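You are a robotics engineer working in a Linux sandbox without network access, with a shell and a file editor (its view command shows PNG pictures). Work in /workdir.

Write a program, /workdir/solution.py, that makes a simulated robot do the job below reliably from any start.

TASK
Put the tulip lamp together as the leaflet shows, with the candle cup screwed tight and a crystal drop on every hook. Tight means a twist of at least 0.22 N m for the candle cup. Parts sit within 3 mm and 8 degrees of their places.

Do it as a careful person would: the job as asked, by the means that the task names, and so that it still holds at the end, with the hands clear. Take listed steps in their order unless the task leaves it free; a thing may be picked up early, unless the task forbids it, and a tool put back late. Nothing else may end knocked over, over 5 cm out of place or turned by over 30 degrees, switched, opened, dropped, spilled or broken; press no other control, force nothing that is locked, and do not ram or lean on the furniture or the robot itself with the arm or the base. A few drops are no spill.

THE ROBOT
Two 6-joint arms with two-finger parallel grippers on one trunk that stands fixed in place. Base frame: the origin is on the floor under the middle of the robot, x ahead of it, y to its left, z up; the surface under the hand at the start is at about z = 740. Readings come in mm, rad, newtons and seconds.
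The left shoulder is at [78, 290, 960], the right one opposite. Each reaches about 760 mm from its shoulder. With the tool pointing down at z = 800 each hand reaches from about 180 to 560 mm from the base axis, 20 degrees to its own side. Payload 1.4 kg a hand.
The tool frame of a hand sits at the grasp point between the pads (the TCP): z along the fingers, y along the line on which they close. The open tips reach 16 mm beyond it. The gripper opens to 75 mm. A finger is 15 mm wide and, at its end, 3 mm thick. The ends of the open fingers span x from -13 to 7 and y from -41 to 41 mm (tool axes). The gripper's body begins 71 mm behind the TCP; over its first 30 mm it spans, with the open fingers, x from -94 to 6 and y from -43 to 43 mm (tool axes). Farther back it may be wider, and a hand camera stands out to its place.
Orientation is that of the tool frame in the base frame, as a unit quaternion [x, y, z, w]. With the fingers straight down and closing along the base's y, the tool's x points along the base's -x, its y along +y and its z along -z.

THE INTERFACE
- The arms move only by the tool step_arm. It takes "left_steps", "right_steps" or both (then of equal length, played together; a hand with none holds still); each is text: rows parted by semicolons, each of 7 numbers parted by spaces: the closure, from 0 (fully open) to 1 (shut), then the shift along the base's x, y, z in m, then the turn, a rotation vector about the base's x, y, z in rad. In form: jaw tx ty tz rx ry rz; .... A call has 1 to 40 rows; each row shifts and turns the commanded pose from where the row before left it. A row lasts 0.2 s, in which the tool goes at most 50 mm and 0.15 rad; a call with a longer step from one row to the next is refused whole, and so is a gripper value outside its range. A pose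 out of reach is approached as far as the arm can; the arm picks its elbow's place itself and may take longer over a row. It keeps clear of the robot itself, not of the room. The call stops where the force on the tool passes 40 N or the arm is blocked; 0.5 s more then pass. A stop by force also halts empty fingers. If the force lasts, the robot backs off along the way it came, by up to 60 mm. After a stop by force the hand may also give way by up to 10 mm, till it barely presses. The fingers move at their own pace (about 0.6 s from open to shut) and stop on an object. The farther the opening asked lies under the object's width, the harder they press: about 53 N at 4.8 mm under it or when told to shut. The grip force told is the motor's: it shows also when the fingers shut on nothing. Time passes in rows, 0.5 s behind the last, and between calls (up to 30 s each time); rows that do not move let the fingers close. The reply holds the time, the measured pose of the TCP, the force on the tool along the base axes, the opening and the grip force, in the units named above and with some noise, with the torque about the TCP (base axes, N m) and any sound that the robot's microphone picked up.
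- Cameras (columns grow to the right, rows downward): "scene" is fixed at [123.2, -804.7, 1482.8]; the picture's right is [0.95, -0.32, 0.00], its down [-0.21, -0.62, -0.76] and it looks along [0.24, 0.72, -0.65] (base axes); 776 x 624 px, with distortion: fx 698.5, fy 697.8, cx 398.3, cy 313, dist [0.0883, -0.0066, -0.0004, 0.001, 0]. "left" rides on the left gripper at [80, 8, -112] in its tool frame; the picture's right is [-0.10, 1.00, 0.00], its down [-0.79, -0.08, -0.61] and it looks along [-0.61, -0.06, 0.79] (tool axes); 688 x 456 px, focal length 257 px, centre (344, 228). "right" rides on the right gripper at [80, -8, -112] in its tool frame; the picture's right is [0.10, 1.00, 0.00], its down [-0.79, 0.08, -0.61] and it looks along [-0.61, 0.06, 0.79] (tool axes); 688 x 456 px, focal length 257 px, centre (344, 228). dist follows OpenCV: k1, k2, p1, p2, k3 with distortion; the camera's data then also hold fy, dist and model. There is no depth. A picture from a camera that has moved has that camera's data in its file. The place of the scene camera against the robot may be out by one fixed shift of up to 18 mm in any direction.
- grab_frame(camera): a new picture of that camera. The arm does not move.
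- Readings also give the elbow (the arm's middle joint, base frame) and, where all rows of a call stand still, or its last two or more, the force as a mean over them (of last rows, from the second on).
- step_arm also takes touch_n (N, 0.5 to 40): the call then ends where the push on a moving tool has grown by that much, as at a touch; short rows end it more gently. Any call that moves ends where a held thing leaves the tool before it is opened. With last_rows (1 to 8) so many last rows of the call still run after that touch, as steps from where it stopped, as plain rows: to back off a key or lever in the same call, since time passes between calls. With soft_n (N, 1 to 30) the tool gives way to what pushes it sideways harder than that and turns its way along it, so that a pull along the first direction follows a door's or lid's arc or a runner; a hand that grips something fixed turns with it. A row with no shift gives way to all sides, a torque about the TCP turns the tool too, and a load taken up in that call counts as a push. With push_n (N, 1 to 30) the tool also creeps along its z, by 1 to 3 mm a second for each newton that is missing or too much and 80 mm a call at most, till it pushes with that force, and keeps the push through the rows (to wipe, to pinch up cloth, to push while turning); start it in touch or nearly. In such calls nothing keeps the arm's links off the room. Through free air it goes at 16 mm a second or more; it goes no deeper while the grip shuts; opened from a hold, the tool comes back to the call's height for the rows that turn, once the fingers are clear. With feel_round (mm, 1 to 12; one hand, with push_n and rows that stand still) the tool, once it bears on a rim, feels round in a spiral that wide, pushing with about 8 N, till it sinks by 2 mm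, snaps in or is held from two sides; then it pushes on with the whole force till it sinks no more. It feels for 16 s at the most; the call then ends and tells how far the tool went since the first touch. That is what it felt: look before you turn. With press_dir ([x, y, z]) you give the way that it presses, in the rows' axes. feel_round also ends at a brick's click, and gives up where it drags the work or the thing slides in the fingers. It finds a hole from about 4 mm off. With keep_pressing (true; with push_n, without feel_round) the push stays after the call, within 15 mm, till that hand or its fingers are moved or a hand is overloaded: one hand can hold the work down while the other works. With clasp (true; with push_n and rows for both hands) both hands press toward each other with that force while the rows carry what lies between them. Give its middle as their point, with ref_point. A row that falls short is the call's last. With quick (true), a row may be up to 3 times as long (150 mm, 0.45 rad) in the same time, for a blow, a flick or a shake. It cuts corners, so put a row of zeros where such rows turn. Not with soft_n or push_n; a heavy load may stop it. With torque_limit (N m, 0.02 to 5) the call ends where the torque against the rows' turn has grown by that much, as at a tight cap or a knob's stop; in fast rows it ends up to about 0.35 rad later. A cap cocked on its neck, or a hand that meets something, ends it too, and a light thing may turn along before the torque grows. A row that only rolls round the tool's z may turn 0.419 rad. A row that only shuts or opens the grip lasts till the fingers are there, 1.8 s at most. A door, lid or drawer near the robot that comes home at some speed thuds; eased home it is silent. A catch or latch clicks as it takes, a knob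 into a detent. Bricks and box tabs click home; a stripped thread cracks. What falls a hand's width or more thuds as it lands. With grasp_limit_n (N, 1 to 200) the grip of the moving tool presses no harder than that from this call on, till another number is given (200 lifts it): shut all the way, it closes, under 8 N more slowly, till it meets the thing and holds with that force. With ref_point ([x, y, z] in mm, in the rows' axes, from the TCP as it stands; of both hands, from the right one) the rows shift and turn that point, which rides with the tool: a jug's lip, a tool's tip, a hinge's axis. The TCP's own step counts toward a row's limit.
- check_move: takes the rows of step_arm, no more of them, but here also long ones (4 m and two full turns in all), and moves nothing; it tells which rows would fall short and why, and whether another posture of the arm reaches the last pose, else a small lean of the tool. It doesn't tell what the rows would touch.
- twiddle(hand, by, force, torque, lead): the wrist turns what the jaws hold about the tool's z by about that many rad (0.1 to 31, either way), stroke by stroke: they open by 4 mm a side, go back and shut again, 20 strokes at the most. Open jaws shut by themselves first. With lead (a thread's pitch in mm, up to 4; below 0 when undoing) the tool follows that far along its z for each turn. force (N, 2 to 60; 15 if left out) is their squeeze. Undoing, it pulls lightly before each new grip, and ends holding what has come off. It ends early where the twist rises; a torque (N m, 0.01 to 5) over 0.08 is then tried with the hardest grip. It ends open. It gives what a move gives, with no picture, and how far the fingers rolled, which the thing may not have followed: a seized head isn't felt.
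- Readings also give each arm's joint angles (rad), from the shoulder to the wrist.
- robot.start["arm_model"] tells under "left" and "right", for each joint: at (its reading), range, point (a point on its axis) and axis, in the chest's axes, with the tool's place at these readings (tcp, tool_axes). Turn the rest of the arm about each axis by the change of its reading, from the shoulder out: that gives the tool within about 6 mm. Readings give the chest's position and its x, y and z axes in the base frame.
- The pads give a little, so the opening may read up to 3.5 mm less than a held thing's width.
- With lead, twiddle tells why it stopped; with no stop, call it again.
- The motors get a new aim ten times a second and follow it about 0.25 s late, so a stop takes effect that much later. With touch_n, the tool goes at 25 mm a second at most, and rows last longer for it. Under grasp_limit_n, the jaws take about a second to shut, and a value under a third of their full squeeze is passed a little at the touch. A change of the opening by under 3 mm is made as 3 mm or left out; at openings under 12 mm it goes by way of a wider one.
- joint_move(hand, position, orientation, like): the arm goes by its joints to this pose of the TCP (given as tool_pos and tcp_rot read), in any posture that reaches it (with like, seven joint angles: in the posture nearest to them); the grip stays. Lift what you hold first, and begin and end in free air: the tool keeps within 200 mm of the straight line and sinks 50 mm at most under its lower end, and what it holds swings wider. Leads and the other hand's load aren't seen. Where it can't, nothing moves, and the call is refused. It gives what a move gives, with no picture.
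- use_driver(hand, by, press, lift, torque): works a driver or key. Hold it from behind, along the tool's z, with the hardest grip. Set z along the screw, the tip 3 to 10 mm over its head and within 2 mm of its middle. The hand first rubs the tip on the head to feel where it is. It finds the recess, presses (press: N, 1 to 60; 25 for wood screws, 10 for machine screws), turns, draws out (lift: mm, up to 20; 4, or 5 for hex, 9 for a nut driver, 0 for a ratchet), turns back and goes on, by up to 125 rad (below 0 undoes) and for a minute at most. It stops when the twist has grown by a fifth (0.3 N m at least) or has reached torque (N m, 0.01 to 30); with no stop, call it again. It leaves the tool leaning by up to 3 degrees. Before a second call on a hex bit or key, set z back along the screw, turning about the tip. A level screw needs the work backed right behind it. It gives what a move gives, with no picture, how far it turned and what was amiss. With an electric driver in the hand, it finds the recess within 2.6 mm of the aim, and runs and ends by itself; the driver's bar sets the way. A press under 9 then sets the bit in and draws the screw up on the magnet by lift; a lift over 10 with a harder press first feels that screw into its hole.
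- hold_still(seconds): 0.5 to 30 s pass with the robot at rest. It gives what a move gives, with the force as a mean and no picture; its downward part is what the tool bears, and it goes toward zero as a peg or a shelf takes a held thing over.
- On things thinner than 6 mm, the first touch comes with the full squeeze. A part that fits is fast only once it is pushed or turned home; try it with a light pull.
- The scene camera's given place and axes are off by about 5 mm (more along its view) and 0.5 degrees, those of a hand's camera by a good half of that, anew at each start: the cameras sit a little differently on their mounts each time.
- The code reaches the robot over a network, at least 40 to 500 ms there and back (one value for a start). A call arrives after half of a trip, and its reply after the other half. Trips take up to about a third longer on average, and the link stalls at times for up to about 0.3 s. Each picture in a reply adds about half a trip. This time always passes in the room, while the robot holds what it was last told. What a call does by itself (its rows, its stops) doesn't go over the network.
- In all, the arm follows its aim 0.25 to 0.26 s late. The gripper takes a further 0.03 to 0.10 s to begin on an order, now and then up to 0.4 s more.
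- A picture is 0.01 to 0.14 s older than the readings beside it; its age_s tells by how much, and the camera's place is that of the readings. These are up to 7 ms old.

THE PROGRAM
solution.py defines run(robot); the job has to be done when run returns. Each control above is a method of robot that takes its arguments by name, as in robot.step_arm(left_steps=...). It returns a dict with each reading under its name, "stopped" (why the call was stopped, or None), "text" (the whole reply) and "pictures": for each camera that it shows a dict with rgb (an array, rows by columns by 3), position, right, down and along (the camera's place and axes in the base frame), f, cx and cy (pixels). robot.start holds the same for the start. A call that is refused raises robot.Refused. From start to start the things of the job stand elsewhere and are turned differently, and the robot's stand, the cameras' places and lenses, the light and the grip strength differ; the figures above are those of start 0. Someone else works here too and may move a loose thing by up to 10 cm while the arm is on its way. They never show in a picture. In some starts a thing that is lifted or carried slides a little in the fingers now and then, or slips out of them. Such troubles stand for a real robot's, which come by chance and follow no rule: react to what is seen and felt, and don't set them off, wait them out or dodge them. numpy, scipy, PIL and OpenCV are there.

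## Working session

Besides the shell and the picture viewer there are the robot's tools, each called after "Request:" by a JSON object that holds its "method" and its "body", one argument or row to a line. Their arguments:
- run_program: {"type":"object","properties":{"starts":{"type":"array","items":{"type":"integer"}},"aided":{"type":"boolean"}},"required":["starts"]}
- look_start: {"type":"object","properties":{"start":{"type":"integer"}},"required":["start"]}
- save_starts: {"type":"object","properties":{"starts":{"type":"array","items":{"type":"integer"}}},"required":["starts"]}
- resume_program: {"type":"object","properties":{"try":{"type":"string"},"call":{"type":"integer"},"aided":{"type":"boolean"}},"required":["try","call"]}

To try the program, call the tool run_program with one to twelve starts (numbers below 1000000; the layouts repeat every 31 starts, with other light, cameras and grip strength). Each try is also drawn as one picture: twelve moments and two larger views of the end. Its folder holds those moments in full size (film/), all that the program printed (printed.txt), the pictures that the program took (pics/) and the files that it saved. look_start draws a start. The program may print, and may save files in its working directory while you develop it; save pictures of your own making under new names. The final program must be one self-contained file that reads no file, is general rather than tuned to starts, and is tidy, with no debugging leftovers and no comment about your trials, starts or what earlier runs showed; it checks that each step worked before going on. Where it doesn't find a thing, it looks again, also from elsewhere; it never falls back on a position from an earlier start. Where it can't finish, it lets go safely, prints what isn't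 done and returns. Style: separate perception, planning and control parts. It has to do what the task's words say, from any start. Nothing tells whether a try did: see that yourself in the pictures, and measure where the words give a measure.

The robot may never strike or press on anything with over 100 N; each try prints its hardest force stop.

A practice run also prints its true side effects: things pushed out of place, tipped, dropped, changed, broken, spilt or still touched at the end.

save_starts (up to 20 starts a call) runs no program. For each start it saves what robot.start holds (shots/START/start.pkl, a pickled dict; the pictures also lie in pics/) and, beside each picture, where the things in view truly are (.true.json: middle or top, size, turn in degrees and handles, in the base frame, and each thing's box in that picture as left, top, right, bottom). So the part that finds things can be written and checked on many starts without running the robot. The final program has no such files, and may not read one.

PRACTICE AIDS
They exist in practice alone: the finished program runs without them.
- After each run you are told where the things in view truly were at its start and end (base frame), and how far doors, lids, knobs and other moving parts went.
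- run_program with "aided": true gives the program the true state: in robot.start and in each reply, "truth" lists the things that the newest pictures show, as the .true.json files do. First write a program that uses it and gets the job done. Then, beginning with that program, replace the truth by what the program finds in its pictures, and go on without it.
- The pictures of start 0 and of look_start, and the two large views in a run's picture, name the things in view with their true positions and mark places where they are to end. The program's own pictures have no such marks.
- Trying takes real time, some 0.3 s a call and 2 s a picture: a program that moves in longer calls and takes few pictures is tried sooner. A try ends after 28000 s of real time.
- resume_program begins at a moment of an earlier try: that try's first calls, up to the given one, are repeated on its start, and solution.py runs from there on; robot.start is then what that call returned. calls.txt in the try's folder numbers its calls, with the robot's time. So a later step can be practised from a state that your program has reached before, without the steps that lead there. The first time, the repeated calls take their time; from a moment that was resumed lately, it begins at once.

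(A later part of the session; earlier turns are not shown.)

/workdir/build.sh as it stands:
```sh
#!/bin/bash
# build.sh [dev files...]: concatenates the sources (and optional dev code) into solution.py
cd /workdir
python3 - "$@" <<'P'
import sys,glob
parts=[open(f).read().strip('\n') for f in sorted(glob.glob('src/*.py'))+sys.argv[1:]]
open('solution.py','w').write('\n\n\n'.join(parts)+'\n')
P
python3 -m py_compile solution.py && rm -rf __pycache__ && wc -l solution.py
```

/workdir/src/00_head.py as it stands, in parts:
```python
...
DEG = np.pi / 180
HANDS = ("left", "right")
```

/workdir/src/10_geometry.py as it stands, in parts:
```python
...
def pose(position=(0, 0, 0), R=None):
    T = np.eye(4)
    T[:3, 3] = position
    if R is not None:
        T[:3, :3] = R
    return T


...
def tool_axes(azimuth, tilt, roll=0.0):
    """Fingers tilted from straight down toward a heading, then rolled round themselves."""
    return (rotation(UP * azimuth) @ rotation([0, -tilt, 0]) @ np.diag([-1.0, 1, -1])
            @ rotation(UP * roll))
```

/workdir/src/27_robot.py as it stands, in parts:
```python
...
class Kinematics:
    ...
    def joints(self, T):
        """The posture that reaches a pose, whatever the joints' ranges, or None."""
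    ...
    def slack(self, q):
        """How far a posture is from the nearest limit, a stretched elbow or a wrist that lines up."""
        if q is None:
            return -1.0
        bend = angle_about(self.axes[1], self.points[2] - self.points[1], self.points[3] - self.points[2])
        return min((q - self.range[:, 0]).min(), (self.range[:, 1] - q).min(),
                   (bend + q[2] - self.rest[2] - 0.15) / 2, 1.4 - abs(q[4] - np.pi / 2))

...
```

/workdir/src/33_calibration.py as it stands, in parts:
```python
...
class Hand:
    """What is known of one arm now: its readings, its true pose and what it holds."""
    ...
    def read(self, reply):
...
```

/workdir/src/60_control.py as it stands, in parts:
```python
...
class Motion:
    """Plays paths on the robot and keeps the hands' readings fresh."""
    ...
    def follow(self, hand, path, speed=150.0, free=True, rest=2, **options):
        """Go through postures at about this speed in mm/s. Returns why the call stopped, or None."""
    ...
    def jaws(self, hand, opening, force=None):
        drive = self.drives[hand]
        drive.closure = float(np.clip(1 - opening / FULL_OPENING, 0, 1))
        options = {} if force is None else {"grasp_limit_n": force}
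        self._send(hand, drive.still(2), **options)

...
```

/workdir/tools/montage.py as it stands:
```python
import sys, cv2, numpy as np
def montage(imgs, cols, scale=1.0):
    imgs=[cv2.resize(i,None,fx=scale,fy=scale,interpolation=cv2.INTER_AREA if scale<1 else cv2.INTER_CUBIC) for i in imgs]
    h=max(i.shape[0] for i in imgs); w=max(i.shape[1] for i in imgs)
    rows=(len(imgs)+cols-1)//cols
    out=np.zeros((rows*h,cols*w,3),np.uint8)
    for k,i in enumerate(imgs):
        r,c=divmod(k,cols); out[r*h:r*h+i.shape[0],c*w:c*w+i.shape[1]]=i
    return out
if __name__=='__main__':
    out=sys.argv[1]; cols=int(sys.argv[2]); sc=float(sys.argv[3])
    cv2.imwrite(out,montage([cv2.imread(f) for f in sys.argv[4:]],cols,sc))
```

```bash
cd /workdir; cat > dev/harness.py <<'E'
# ---- development harness (never part of the final program) ----
import pickle, time, os, sys
np.set_printoptions(precision=1, suppress=True, linewidth=200)
_LOG = open('log.txt', 'w', buffering=1)
class Recorder:
    """Logs every call so that a run can be replayed offline."""
    def __init__(s, robot, n=0):
        s.robot, s.start, s.Refused, s.n = robot, robot.start, robot.Refused, n
        s.out = open('calls.pkl', 'wb'); s.keep('start', {}, robot.start); s.truth = {}; s.clock = 0
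    def keep(s, name, args, reply):
        r = dict(reply); r['pictures'] = {c: {k: v for k, v in p.items() if k != 'rgb'} for c, p in reply.get('pictures', {}).items()}
        pickle.dump((s.n, name, args, r), s.out); s.out.flush()
    def __getattr__(s, name):
        def call(**args):
            reply = getattr(s.robot, name)(**args); s.n += 1; s.keep(name, args, reply)
            s.clock = reply.get('clock', s.clock)
            if name == 'grab_frame' and 'truth' in reply: s.truth = reply['truth']
            if reply.get('stopped') or name == 'twiddle' or 'feel_round' in args or 'sound' in reply.get('text', '') or 'heard' in reply.get('text', ''):
                note('REPLY', name, reply.get('stopped'), '|', ' '.join(l for l in reply.get('text', '').split('\n') if not l.startswith(('left_', 'right_', 'chest', 'clock')))[:400])
            return reply
        return call
REC = None
def note(*a):
    print('%4d %5.0fs %4.0fc' % (REC.n if REC else 0, REC.clock if REC else 0, time.process_time()), *a, file=_LOG)
E
cat > dev/p_survey.py <<'E'
def run(robot):
    global REC
    REC=robot=Recorder(robot)
    hands=[Hand(h,robot.start) for h in HANDS]; M=Motion(robot,hands)
    for h in hands: M.jaws(h,0)
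    for (x,y,z),az,tilt,roll in (((330,140,1040),-30,32,0),((450,330,1040),-30,35,0),((340,330,1060),10,25,-20),((250,400,1000),-10,5,0)):
        for h in hands:
            q=h.kinematics.joints(pose((x,y*h.side,z),tool_axes(az*DEG*h.side,tilt*DEG,roll*DEG*h.side))); note(q,h.kinematics.slack(q))
            M.follow(h,list(np.linspace(h.q,q,8)[1:]),200)
        for h in hands: robot.grab_frame(camera=h.name)
    robot.grab_frame(camera='scene')
E
python3 - <<'E'
exec(open('/workdir/dev/off.py').read())
S=pickle.load(open(f'shots/0/start.pkl','rb'))
for h in HANDS:
  h=Hand(h,S)
  for (x,y,z),az,tilt,roll in (((330,140,1040),-30,32,0),((450,330,1040),-30,35,0),((340,330,1060),10,25,-20),((250,400,1000),-10,5,0)):
    q=h.kinematics.joints(pose((x,y*h.side,z),tool_axes(az*DEG*h.side,tilt*DEG,roll*DEG*h.side))); print(q,h.kinematics.slack(q))
print(np.array([[pickle.load(open(f'shots/{s}/start.pkl','rb'))[h+'_tool_pos'] for h in HANDS] for s in range(0,31,3)]).reshape(-1,6))
E
./build.sh dev/harness.py dev/p_survey.py
```

```text
[ 0.54 -0.17  1.79  0.96  1.58  0.01] 0.576491143576561
[-0.17  0.15  1.47  1.02  1.19 -0.6 ] 0.5143381354741556
[-0.16 -0.17  1.68  1.2   1.58  0.36] 0.33923358506766
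[-0.41 -0.15  1.87  1.35  1.52 -0.58] 0.18993648358381932
[ 0.54 -0.17  1.79  0.96  1.58  0.01] 0.5767300616586784
[-0.17  0.16  1.47  1.02  1.19 -0.6 ] 0.5142817403848514
[-0.16 -0.17  1.68  1.2   1.58  0.36] 0.339551518078008
[-0.41 -0.14  1.87  1.35  1.52 -0.58] 0.19027881902984922
[[ 300.1  147.5  962.5  301.5 -138.1  962.7]
 [ 321.5   92.   964.7  221.9 -497.4 1021.8]
 [ 272.6    9.6  964.4  298.7 -256.7  962.3]
 [ 309.7  124.1  962.3  308.  -127.5  998.1]
 [ 265.3   56.3  963.7  290.5 -167.2 1023.6]
 [ 322.9   88.4  963.5  344.4 -195.3  962.2]
 [ 283.3  426.4  960.1  234.9 -496.1  960.7]
 [ 311.1  127.5  988.5  347.6 -184.   962.6]
 [ 349.3  184.4  962.8  303.6 -134.8  962.8]
 [ 285.2  174.7 1000.5  319.8  -91.9  963.2]
 [ 272.8   17.   964.2  303.1 -252.2  961.8]]
1241 solution.py
```

Request:
{"method": "run_program", "body": {
  "starts": [31,32,36,37,44,45,51,52,53,54,60,61],
  "aided": true
}}

```text
start 31: the program ran to its end; ended at 31 s after 19 calls; force stops 0; side effects: none; picture: runs/014_start31/film.png
truly, at the start (base frame, mm): lamp foot middle [500.0, 42.0, 816.0], turned -99.0 degrees; lamp stem middle [265.0, 216.0, 790.0], turned 54.0 degrees; drip dish middle [273.0, 32.0, 747.0], turned 25.0 degrees; crystal drop middle [390.0, -151.0, 782.0], turned -19.0 degrees; crystal drop middle [368.0, -218.0, 782.0], turned -19.0 degrees; crystal drop middle [345.0, -284.0, 782.0], turned -19.0 degrees; crystal drop middle [457.0, -174.0, 782.0], turned -19.0 degrees; crystal drop middle [434.0, -240.0, 782.0], turned -19.0 degrees; crystal drop middle [412.0, -306.0, 782.0], turned -19.0 degrees; stub candle middle [252.0, 338.0, 780.0], turned 146.0 degrees; tulip shade middle [543.0, 195.0, 801.0], turned -86.0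 degrees; candle cup middle [420.0, 181.0, 760.0], turned -102.0 degrees; candle block middle [360.0, 340.0, 752.0], turned -90.0 degrees; prism rack middle [401.0, -229.0, 754.0], turned -109.0 degrees
truly, at the end (base frame, mm): lamp foot middle [500.0, 42.0, 816.0], turned -99.0 degrees; lamp stem middle [265.0, 216.0, 790.0], turned 54.0 degrees; drip dish middle [273.0, 32.0, 747.0], turned 25.0 degrees; crystal drop middle [390.0, -151.0, 782.0], turned -19.0 degrees; crystal drop middle [368.0, -218.0, 782.0], turned -19.0 degrees; crystal drop middle [345.0, -284.0, 782.0], turned -19.0 degrees; crystal drop middle [457.0, -174.0, 782.0], turned -19.0 degrees; crystal drop middle [434.0, -240.0, 782.0], turned -19.0 degrees; crystal drop middle [412.0, -306.0, 782.0], turned -19.0 degrees; stub candle middle [252.0, 338.0, 780.0], turned 146.0 degrees; tulip shade middle [543.0, 195.0, 801.0], turned -86.0 degrees; candle cup middle [420.0, 181.0, 760.0], turned -102.0 degrees; candle block middle [360.0, 340.0, 752.0], turned -90.0 degrees; prism rack middle [401.0, -229.0, 754.0], turned -109.0 degrees; leaflet middle [639.0, -342.0, 873.0], turned -91.0 degrees

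start 32: the program ran to its end; ended at 29 s after 19 calls; force stops 0; side effects: none; picture: runs/014_start32/film.png
truly, at the start (base frame, mm): lamp foot middle [564.0, -89.0, 816.0], turned 173.0 degrees; lamp stem middle [483.0, 98.0, 790.0], turned 134.0 degrees; drip dish middle [330.0, 28.0, 747.0], turned -111.0 degrees; crystal drop middle [364.0, -190.0, 782.0], turned 4.0 degrees; crystal drop middle [368.0, -260.0, 782.0], turned 4.0 degrees; crystal drop middle [373.0, -330.0, 782.0], turned 4.0 degrees; crystal drop middle [434.0, -186.0, 782.0], turned 4.0 degrees; crystal drop middle [438.0, -256.0, 782.0], turned 4.0 degrees; crystal drop middle [443.0, -326.0, 782.0], turned 4.0 degrees; stub candle middle [448.0, 284.0, 780.0], turned 117.0 degrees; tulip shade middle [548.0, 395.0, 801.0], turned -6.0 degrees; candle cup middle [519.0, 21.0, 760.0], turned -176.0 degrees; candle block middle [410.0, 390.0, 752.0], turned -90.0 degrees; prism rack middle [403.0, -258.0, 754.0], turned -86.0 degrees
truly, at the end (base frame, mm): lamp foot middle [564.0, -89.0, 816.0], turned 173.0 degrees; lamp stem middle [483.0, 98.0, 790.0], turned 134.0 degrees; drip dish middle [330.0, 28.0, 747.0], turned -111.0 degrees; crystal drop middle [364.0, -190.0, 782.0], turned 4.0 degrees; crystal drop middle [368.0, -260.0, 782.0], turned 4.0 degrees; crystal drop middle [373.0, -330.0, 782.0], turned 4.0 degrees; crystal drop middle [434.0, -186.0, 782.0], turned 4.0 degrees; crystal drop middle [438.0, -256.0, 782.0], turned 4.0 degrees; crystal drop middle [443.0, -326.0, 782.0], turned 4.0 degrees; stub candle middle [448.0, 284.0, 780.0], turned 117.0 degrees; tulip shade middle [548.0, 395.0, 801.0], turned -6.0 degrees; candle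 cup middle [519.0, 21.0, 760.0], turned -176.0 degrees; candle block middle [410.0, 390.0, 752.0], turned -90.0 degrees; prism rack middle [403.0, -258.0, 754.0], turned -86.0 degrees

start 36: the program ran to its end; ended at 29 s after 19 calls; force stops 0; side effects: none; picture: runs/014_start36/film.png
truly, at the start (base frame, mm): lamp foot middle [654.0, 14.0, 816.0], turned -11.0 degrees; lamp stem middle [467.0, 322.0, 790.0], turned 135.0 degrees; drip dish middle [491.0, 148.0, 747.0], turned -1.0 degrees; crystal drop middle [473.0, -238.0, 782.0], turned -6.0 degrees; crystal drop middle [465.0, -308.0, 782.0], turned -6.0 degrees; crystal drop middle [457.0, -377.0, 782.0], turned -6.0 degrees; crystal drop middle [542.0, -246.0, 782.0], turned -6.0 degrees; crystal drop middle [535.0, -315.0, 782.0], turned -6.0 degrees; crystal drop middle [527.0, -385.0, 782.0], turned -6.0 degrees; stub candle middle [659.0, 202.0, 780.0], turned 6.0 degrees; tulip shade middle [811.0, 266.0, 801.0], turned 31.0 degrees; candle cup middle [462.0, -10.0, 760.0], turned 3.0 degrees; prism rack middle [500.0, -311.0, 754.0], turned -96.0 degrees; candle block middle [560.0, 340.0, 752.0], turned -90.0 degrees
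truly, at the end (base frame, mm): lamp foot middle [654.0, 14.0, 816.0], turned -11.0 degrees; lamp stem middle [467.0, 322.0, 790.0], turned 135.0 degrees; drip dish middle [491.0, 148.0, 747.0], turned -1.0 degrees; crystal drop middle [473.0, -238.0, 782.0], turned -6.0 degrees; crystal drop middle [465.0, -308.0, 782.0], turned -6.0 degrees; crystal drop middle [457.0, -377.0, 782.0], turned -6.0 degrees; crystal drop middle [542.0, -246.0, 782.0], turned -6.0 degrees; crystal drop middle [535.0, -315.0, 782.0], turned -6.0 degrees; crystal drop middle [527.0, -385.0, 782.0], turned -6.0 degrees; stub candle middle [659.0, 202.0, 780.0], turned 6.0 degrees; tulip shade middle [811.0, 266.0, 801.0], turned 31.0 degrees; candle cup middle [462.0, -10.0, 760.0], turned 3.0 degrees; prism rack middle [500.0, -311.0, 754.0], turned -96.0 degrees; candle block middle [560.0, 340.0, 752.0], turned -90.0 degrees

start 37: the program ran to its end; ended at 27 s after 19 calls; force stops 0; side effects: none; picture: runs/014_start37/film.png
truly, at the start (base frame, mm): lamp foot middle [476.0, -161.0, 816.0], turned 98.0 degrees; lamp stem middle [570.0, 323.0, 790.0], turned 8.0 degrees; drip dish middle [397.0, 86.0, 747.0], turned 156.0 degrees; crystal drop middle [325.0, -330.0, 782.0], turned 31.0 degrees; crystal drop middle [362.0, -390.0, 782.0], turned 31.0 degrees; crystal drop middle [398.0, -450.0, 782.0], turned 31.0 degrees; crystal drop middle [385.0, -294.0, 782.0], turned 31.0 degrees; crystal drop middle [421.0, -354.0, 782.0], turned 31.0 degrees; crystal drop middle [458.0, -414.0, 782.0], turned 31.0 degrees; stub candle middle [339.0, 264.0, 780.0], turned 106.0 degrees; tulip shade middle [599.0, 166.0, 801.0], turned -70.0 degrees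; candle cup middle [563.0, 406.0, 760.0], turned 28.0 degrees; prism rack middle [391.0, -372.0, 754.0], turned -59.0 degrees; candle block middle [460.0, 290.0, 752.0], turned -90.0 degrees
truly, at the end (base frame, mm): lamp foot middle [476.0, -161.0, 816.0], turned 98.0 degrees; lamp stem middle [570.0, 323.0, 790.0], turned 8.0 degrees; drip dish middle [397.0, 86.0, 747.0], turned 156.0 degrees; crystal drop middle [325.0, -330.0, 782.0], turned 31.0 degrees; crystal drop middle [362.0, -390.0, 782.0], turned 31.0 degrees; crystal drop middle [398.0, -450.0, 782.0], turned 31.0 degrees; crystal drop middle [385.0, -294.0, 782.0], turned 31.0 degrees; crystal drop middle [458.0, -414.0, 782.0], turned 31.0 degrees; stub candle middle [339.0, 264.0, 780.0], turned 106.0 degrees; tulip shade middle [599.0, 166.0, 801.0], turned -70.0 degrees; candle cup middle [563.0, 406.0, 760.0], turned 28.0 degrees; prism rack middle [391.0, -372.0, 754.0], turned -59.0 degrees; candle block middle [460.0, 290.0, 752.0], turned -90.0 degrees

start 44: the program ran to its end; ended at 30 s after 19 calls; force stops 0; side effects: none; picture: runs/014_start44/film.png
truly, at the start (base frame, mm): lamp foot middle [762.0, -322.0, 816.0], turned -99.0 degrees; lamp stem middle [744.0, -202.0, 790.0], turned -5.0 degrees; drip dish middle [698.0, -21.0, 747.0], turned -21.0 degrees; crystal drop middle [497.0, -250.0, 782.0], turned -2.0 degrees; crystal drop middle [494.0, -320.0, 782.0], turned -2.0 degrees; crystal drop middle [492.0, -390.0, 782.0], turned -2.0 degrees; crystal drop middle [567.0, -252.0, 782.0], turned -2.0 degrees; crystal drop middle [564.0, -322.0, 782.0], turned -2.0 degrees; crystal drop middle [561.0, -392.0, 782.0], turned -2.0 degrees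; stub candle middle [531.0, 323.0, 780.0], turned 12.0 degrees; tulip shade middle [536.0, 88.0, 801.0], turned -71.0 degrees; candle cup middle [482.0, -72.0, 760.0], turned 148.0 degrees; prism rack middle [529.0, -321.0, 754.0], turned -92.0 degrees; candle block middle [610.0, 290.0, 752.0], turned -90.0 degrees
truly, at the end (base frame, mm): lamp foot middle [762.0, -322.0, 816.0], turned -99.0 degrees; lamp stem middle [744.0, -202.0, 790.0], turned -5.0 degrees; drip dish middle [698.0, -21.0, 747.0], turned -21.0 degrees; crystal drop middle [497.0, -250.0, 782.0], turned -2.0 degrees; crystal drop middle [494.0, -320.0, 782.0], turned -2.0 degrees; crystal drop middle [492.0, -390.0, 782.0], turned -2.0 degrees; crystal drop middle [567.0, -252.0, 782.0], turned -2.0 degrees; crystal drop middle [564.0, -322.0, 782.0], turned -2.0 degrees; crystal drop middle [561.0, -392.0, 782.0], turned -2.0 degrees; stub candle middle [531.0, 323.0, 780.0], turned 12.0 degrees; tulip shade middle [536.0, 88.0, 801.0], turned -71.0 degrees; candle cup middle [482.0, -72.0, 760.0], turned 148.0 degrees; prism rack middle [529.0, -321.0, 754.0], turned -92.0 degrees; candle block middle [610.0, 290.0, 752.0], turned -90.0 degrees

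start 45: the program ran to its end; ended at 30 s after 19 calls; force stops 0; side effects: none; picture: runs/014_start45/film.png
truly, at the start (base frame, mm): lamp foot middle [484.0, 61.0, 816.0], turned -87.0 degrees; lamp stem middle [487.0, 420.0, 790.0], turned -123.0 degrees; drip dish middle [297.0, 166.0, 747.0], turned -161.0 degrees; crystal drop middle [384.0, -147.0, 782.0], turned -21.0 degrees; crystal drop middle [358.0, -212.0, 782.0], turned -21.0 degrees; crystal drop middle [333.0, -278.0, 782.0], turned -21.0 degrees; crystal drop middle [449.0, -172.0, 782.0], turned -21.0 degrees; crystal drop middle [424.0, -238.0, 782.0], turned -21.0 degrees; crystal drop middle [398.0, -303.0, 782.0], turned -21.0 degrees; stub candle middle [677.0, 241.0, 780.0], turned -44.0 degrees; tulip shade middle [479.0, 219.0, 801.0], turned 47.0 degrees; candle cup middle [356.0, 339.0, 760.0], turned -68.0 degrees; prism rack middle [391.0, -225.0, 754.0], turned -111.0 degrees; candle block middle [360.0, 440.0, 752.0], turned -90.0 degrees; leaflet middle [681.0, -288.0, 873.0], turned -106.0 degrees
truly, at the end (base frame, mm): lamp foot middle [484.0, 61.0, 816.0], turned -87.0 degrees; lamp stem middle [487.0, 420.0, 790.0], turned -123.0 degrees; drip dish middle [297.0, 166.0, 747.0], turned -161.0 degrees; crystal drop middle [384.0, -147.0, 782.0], turned -21.0 degrees; crystal drop middle [358.0, -212.0, 782.0], turned -21.0 degrees; crystal drop middle [333.0, -278.0, 782.0], turned -21.0 degrees; crystal drop middle [449.0, -172.0, 782.0], turned -21.0 degrees; crystal drop middle [424.0, -238.0, 782.0], turned -21.0 degrees; crystal drop middle [398.0, -303.0, 782.0], turned -21.0 degrees; stub candle middle [677.0, 241.0, 780.0],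 turned -44.0 degrees; tulip shade middle [479.0, 219.0, 801.0], turned 47.0 degrees; candle cup middle [356.0, 339.0, 760.0], turned -68.0 degrees; candle block middle [360.0, 440.0, 752.0], turned -90.0 degrees; prism rack middle [391.0, -225.0, 754.0], turned -111.0 degrees

start 51: the program ran to its end; ended at 34 s after 19 calls; force stops 0; side effects: none; picture: runs/014_start51/film.png
truly, at the start (base frame, mm): lamp foot middle [593.0, -75.0, 816.0], turned 91.0 degrees; lamp stem middle [676.0, 70.0, 790.0], turned 15.0 degrees; drip dish middle [422.0, -38.0, 747.0], turned -163.0 degrees; crystal drop middle [446.0, -240.0, 782.0], turned -3.0 degrees; crystal drop middle [442.0, -310.0, 782.0], turned -3.0 degrees; crystal drop middle [438.0, -380.0, 782.0], turned -3.0 degrees; crystal drop middle [516.0, -244.0, 782.0], turned -3.0 degrees; crystal drop middle [512.0, -314.0, 782.0], turned -3.0 degrees; crystal drop middle [508.0, -384.0, 782.0], turned -3.0 degrees; stub candle middle [418.0, 354.0, 780.0], turned -94.0 degrees; tulip shade middle [503.0, 226.0, 801.0], turned -19.0 degrees; candle cup middle [372.0, 220.0, 760.0], turned -178.0 degrees; prism rack middle [477.0, -312.0, 754.0], turned -93.0 degrees
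truly, at the end (base frame, mm): lamp foot middle [593.0, -75.0, 816.0], turned 91.0 degrees; lamp stem middle [676.0, 70.0, 790.0], turned 15.0 degrees; drip dish middle [422.0, -38.0, 747.0], turned -163.0 degrees; crystal drop middle [446.0, -240.0, 782.0], turned -3.0 degrees; crystal drop middle [442.0, -310.0, 782.0], turned -3.0 degrees; crystal drop middle [438.0, -380.0, 782.0], turned -3.0 degrees; crystal drop middle [516.0, -244.0, 782.0], turned -3.0 degrees; crystal drop middle [512.0, -314.0, 782.0], turned -3.0 degrees; crystal drop middle [508.0, -384.0, 782.0], turned -3.0 degrees; stub candle middle [418.0, 354.0, 780.0], turned -94.0 degrees; tulip shade middle [503.0, 226.0, 801.0], turned -19.0 degrees; candle cup middle [372.0, 220.0, 760.0], turned -178.0 degrees; prism rack middle [477.0, -312.0, 754.0], turned -93.0 degrees; candle block middle [510.0, 390.0, 752.0], turned -90.0 degrees

start 52: the program ran to its end; ended at 28 s after 19 calls; force stops 0; side effects: none; picture: runs/014_start52/film.png
truly, at the start (base frame, mm): lamp foot middle [545.0, 3.0, 816.0], turned -136.0 degrees; lamp stem middle [336.0, 230.0, 790.0], turned -91.0 degrees; drip dish middle [362.0, 41.0, 747.0], turned -1.0 degrees; crystal drop middle [494.0, -259.0, 782.0], turned -22.0 degrees; crystal drop middle [467.0, -323.0, 782.0], turned -22.0 degrees; crystal drop middle [441.0, -388.0, 782.0], turned -22.0 degrees; crystal drop middle [559.0, -285.0, 782.0], turned -22.0 degrees; crystal drop middle [532.0, -350.0, 782.0], turned -22.0 degrees; crystal drop middle [505.0, -415.0, 782.0], turned -22.0 degrees; stub candle middle [358.0, 279.0, 780.0], turned -139.0 degrees; tulip shade middle [543.0, 193.0, 801.0], turned -102.0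 degrees; candle cup middle [552.0, 371.0, 760.0], turned -16.0 degrees; candle block middle [410.0, 390.0, 752.0], turned -90.0 degrees; prism rack middle [500.0, -337.0, 754.0], turned -112.0 degrees
truly, at the end (base frame, mm): lamp foot middle [545.0, 3.0, 816.0], turned -136.0 degrees; lamp stem middle [336.0, 230.0, 790.0], turned -91.0 degrees; drip dish middle [362.0, 41.0, 747.0], turned -1.0 degrees; crystal drop middle [494.0, -259.0, 782.0], turned -22.0 degrees; crystal drop middle [467.0, -323.0, 782.0], turned -22.0 degrees; crystal drop middle [441.0, -388.0, 782.0], turned -22.0 degrees; crystal drop middle [559.0, -285.0, 782.0], turned -22.0 degrees; crystal drop middle [532.0, -350.0, 782.0], turned -22.0 degrees; crystal drop middle [505.0, -415.0, 782.0], turned -22.0 degrees; stub candle middle [358.0, 279.0, 780.0], turned -139.0 degrees; tulip shade middle [543.0, 193.0, 801.0], turned -102.0 degrees; candle cup middle [552.0, 371.0, 760.0], turned -16.0 degrees; candle block middle [410.0, 390.0, 752.0], turned -90.0 degrees; prism rack middle [500.0, -337.0, 754.0], turned -112.0 degrees

start 53: the program ran to its end; ended at 31 s after 19 calls; force stops 0; side effects: none; picture: runs/014_start53/film.png
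truly, at the start (base frame, mm): lamp foot middle [362.0, -105.0, 816.0], turned 167.0 degrees; lamp stem middle [566.0, 336.0, 790.0], turned -132.0 degrees; drip dish middle [420.0, 119.0, 747.0], turned 16.0 degrees; crystal drop middle [475.0, -251.0, 782.0], turned 14.0 degrees; crystal drop middle [492.0, -319.0, 782.0], turned 14.0 degrees; crystal drop middle [509.0, -387.0, 782.0], turned 14.0 degrees; crystal drop middle [543.0, -234.0, 782.0], turned 14.0 degrees; crystal drop middle [560.0, -302.0, 782.0], turned 14.0 degrees; crystal drop middle [577.0, -370.0, 782.0], turned 14.0 degrees; stub candle middle [295.0, 249.0, 780.0], turned -80.0 degrees; tulip shade middle [593.0, 34.0, 801.0], turned 133.0 degrees; candle cup middle [523.0, 449.0, 760.0], turned -36.0 degrees; candle block middle [460.0, 340.0, 752.0], turned -90.0 degrees; prism rack middle [526.0, -311.0, 754.0], turned -76.0 degrees
truly, at the end (base frame, mm): lamp foot middle [362.0, -105.0, 816.0], turned 167.0 degrees; lamp stem middle [566.0, 336.0, 790.0], turned -132.0 degrees; drip dish middle [420.0, 119.0, 747.0], turned 16.0 degrees; crystal drop middle [475.0, -251.0, 782.0], turned 14.0 degrees; crystal drop middle [492.0, -319.0, 782.0], turned 14.0 degrees; crystal drop middle [509.0, -387.0, 782.0], turned 14.0 degrees; crystal drop middle [543.0, -234.0, 782.0], turned 14.0 degrees; crystal drop middle [560.0, -302.0, 782.0], turned 14.0 degrees; crystal drop middle [577.0, -370.0, 782.0], turned 14.0 degrees; stub candle middle [295.0, 249.0, 780.0], turned -80.0 degrees; tulip shade middle [593.0, 34.0, 801.0], turned 133.0 degrees; candle cup middle [523.0, 449.0, 760.0], turned -36.0 degrees; candle block middle [460.0, 340.0, 752.0], turned -90.0 degrees;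 prism rack middle [526.0, -311.0, 754.0], turned -76.0 degrees

start 54: the program ran to its end; ended at 34 s after 19 calls; force stops 0; side effects: none; picture: runs/014_start54/film.png
truly, at the start (base frame, mm): lamp foot middle [419.0, -108.0, 816.0], turned 91.0 degrees; lamp stem middle [303.0, -118.0, 790.0], turned 118.0 degrees; drip dish middle [376.0, 60.0, 747.0], turned 83.0 degrees; crystal drop middle [386.0, -245.0, 782.0], turned 8.0 degrees; crystal drop middle [396.0, -314.0, 782.0], turned 8.0 degrees; crystal drop middle [405.0, -384.0, 782.0], turned 8.0 degrees; crystal drop middle [456.0, -236.0, 782.0], turned 8.0 degrees; crystal drop middle [465.0, -305.0, 782.0], turned 8.0 degrees; crystal drop middle [475.0, -374.0, 782.0], turned 8.0 degrees; stub candle middle [221.0, -116.0, 780.0], turned 167.0 degrees; tulip shade middle [538.0, 163.0, 801.0], turned -33.0 degrees; candle cup middle [216.0, 216.0, 760.0], turned 1.0 degrees; prism rack middle [430.0, -310.0, 754.0], turned -82.0 degrees; candle block middle [360.0, 290.0, 752.0], turned -90.0 degrees; leaflet middle [644.0, -379.0, 873.0], turned -91.0 degrees
truly, at the end (base frame, mm): lamp foot middle [419.0, -108.0, 816.0], turned 91.0 degrees; lamp stem middle [303.0, -118.0, 790.0], turned 118.0 degrees; drip dish middle [376.0, 60.0, 747.0], turned 83.0 degrees; crystal drop middle [386.0, -245.0, 782.0], turned 8.0 degrees; crystal drop middle [396.0, -314.0, 782.0], turned 8.0 degrees; crystal drop middle [405.0, -384.0, 782.0], turned 8.0 degrees; crystal drop middle [456.0, -236.0, 782.0], turned 8.0 degrees; crystal drop middle [465.0, -305.0, 782.0], turned 8.0 degrees; crystal drop middle [475.0, -374.0, 782.0], turned 8.0 degrees; stub candle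 middle [221.0, -116.0, 780.0], turned 167.0 degrees; tulip shade middle [538.0, 163.0, 801.0], turned -33.0 degrees; candle cup middle [216.0, 216.0, 760.0], turned 1.0 degrees; candle block middle [360.0, 290.0, 752.0], turned -90.0 degrees; prism rack middle [430.0, -310.0, 754.0], turned -82.0 degrees; leaflet middle [644.0, -379.0, 873.0], turned -91.0 degrees

start 60: the program ran to its end; ended at 27 s after 19 calls; force stops 0; side effects: none; picture: runs/014_start60/film.png
truly, at the start (base frame, mm): lamp foot middle [591.0, -81.0, 816.0], turned 159.0 degrees; lamp stem middle [578.0, 398.0, 790.0], turned -115.0 degrees; drip dish middle [403.0, 59.0, 747.0], turned 129.0 degrees; crystal drop middle [454.0, -232.0, 782.0], turned 1.0 degrees; crystal drop middle [455.0, -302.0, 782.0], turned 1.0 degrees; crystal drop middle [456.0, -372.0, 782.0], turned 1.0 degrees; crystal drop middle [524.0, -231.0, 782.0], turned 1.0 degrees; crystal drop middle [525.0, -301.0, 782.0], turned 1.0 degrees; crystal drop middle [526.0, -371.0, 782.0], turned 1.0 degrees; stub candle middle [398.0, 269.0, 780.0], turned 61.0 degrees; tulip shade middle [605.0, 113.0, 801.0], turned -156.0 degrees; candle cup middle [479.0, 233.0, 760.0], turned -126.0 degrees; prism rack middle [490.0, -302.0, 754.0], turned -89.0 degrees; candle block middle [460.0, 340.0, 752.0], turned -90.0 degrees
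truly, at the end (base frame, mm): lamp foot middle [591.0, -81.0, 816.0], turned 159.0 degrees; lamp stem middle [578.0, 398.0, 790.0], turned -115.0 degrees; drip dish middle [403.0, 59.0, 747.0], turned 129.0 degrees; crystal drop middle [454.0, -232.0, 782.0], turned 1.0 degrees; crystal drop middle [455.0, -302.0, 782.0], turned 1.0 degrees; crystal drop middle [456.0, -372.0, 782.0], turned 1.0 degrees; crystal drop middle [524.0, -231.0, 782.0], turned 1.0 degrees; crystal drop middle [525.0, -301.0, 782.0], turned 1.0 degrees; crystal drop middle [526.0, -371.0, 782.0], turned 1.0 degrees; stub candle middle [398.0, 269.0, 780.0], turned 61.0 degrees; tulip shade middle [605.0, 113.0, 801.0], turned -156.0 degrees; candle cup middle [479.0, 233.0, 760.0], turned -126.0 degrees; candle block middle [460.0, 340.0, 752.0], turned -90.0 degrees; prism rack middle [490.0, -302.0, 754.0], turned -89.0 degrees

start 61: the program ran to its end; ended at 33 s after 19 calls; force stops 0; side effects: none; picture: runs/014_start61/film.png
truly, at the start (base frame, mm): lamp foot middle [517.0, -156.0, 816.0], turned -15.0 degrees; lamp stem middle [681.0, -142.0, 790.0], turned 169.0 degrees; drip dish middle [483.0, 30.0, 747.0], turned -146.0 degrees; crystal drop middle [383.0, -400.0, 782.0], turned 36.0 degrees; crystal drop middle [425.0, -457.0, 782.0], turned 36.0 degrees; crystal drop middle [466.0, -514.0, 782.0], turned 36.0 degrees; crystal drop middle [440.0, -359.0, 782.0], turned 36.0 degrees; crystal drop middle [481.0, -416.0, 782.0], turned 36.0 degrees; crystal drop middle [523.0, -472.0, 782.0], turned 36.0 degrees; stub candle middle [580.0, 188.0, 780.0], turned -62.0 degrees; tulip shade middle [725.0, -48.0, 801.0], turned -176.0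 degrees; candle cup middle [353.0, -110.0, 760.0], turned -87.0 degrees; prism rack middle [453.0, -436.0, 754.0], turned -54.0 degrees; candle block middle [510.0, 190.0, 752.0], turned -90.0 degrees
truly, at the end (base frame, mm): lamp foot middle [517.0, -156.0, 816.0], turned -15.0 degrees; lamp stem middle [681.0, -142.0, 790.0], turned 169.0 degrees; drip dish middle [483.0, 30.0, 747.0], turned -146.0 degrees; crystal drop middle [383.0, -400.0, 782.0], turned 36.0 degrees; crystal drop middle [425.0, -457.0, 782.0], turned 36.0 degrees; crystal drop middle [466.0, -514.0, 782.0], turned 36.0 degrees; crystal drop middle [440.0, -359.0, 782.0], turned 36.0 degrees; crystal drop middle [481.0, -416.0, 782.0], turned 36.0 degrees; crystal drop middle [523.0, -472.0, 782.0], turned 36.0 degrees; stub candle middle [580.0, 188.0, 780.0], turned -62.0 degrees; tulip shade middle [725.0, -48.0, 801.0], turned -176.0 degrees; candle cup middle [353.0, -110.0, 760.0], turned -87.0 degrees; prism rack middle [453.0, -436.0, 754.0], turned -54.0 degrees; candle block middle [510.0, 190.0, 752.0], turned -90.0 degrees
```

```bash
cd /workdir; ls; wc -l src/*.py dev/*.py
```

```text
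build.sh
dev
pics
runs
shots
solution.py
src
start0
tools
view
   20 src/00_head.py
  110 src/10_geometry.py
  245 src/20_shapes.py
   46 src/25_parts.py
  138 src/27_robot.py
  263 src/30_vision.py
  121 src/33_calibration.py
  131 src/35_search.py
  128 src/60_control.py
   24 dev/harness.py
   39 dev/kin.py
   31 dev/off.py
   32 dev/p_calib.py
   52 dev/p_closeup.py
   15 dev/p_ctl.py
   27 dev/p_dead.py
   17 dev/p_grip.py
   25 dev/p_id.py
   38 dev/p_id2.py
   28 dev/p_id3.py
   11 dev/p_survey.py
   23 dev/probe.py
   15 dev/t_all.py
   12 dev/t_det.py
   19 dev/t_err.py
   43 dev/t_err2.py
   12 dev/t_f.py
   31 dev/t_f2.py
   10 dev/t_fit.py
   50 dev/t_refine.py
   31 dev/t_shape.py
 1787 total
```

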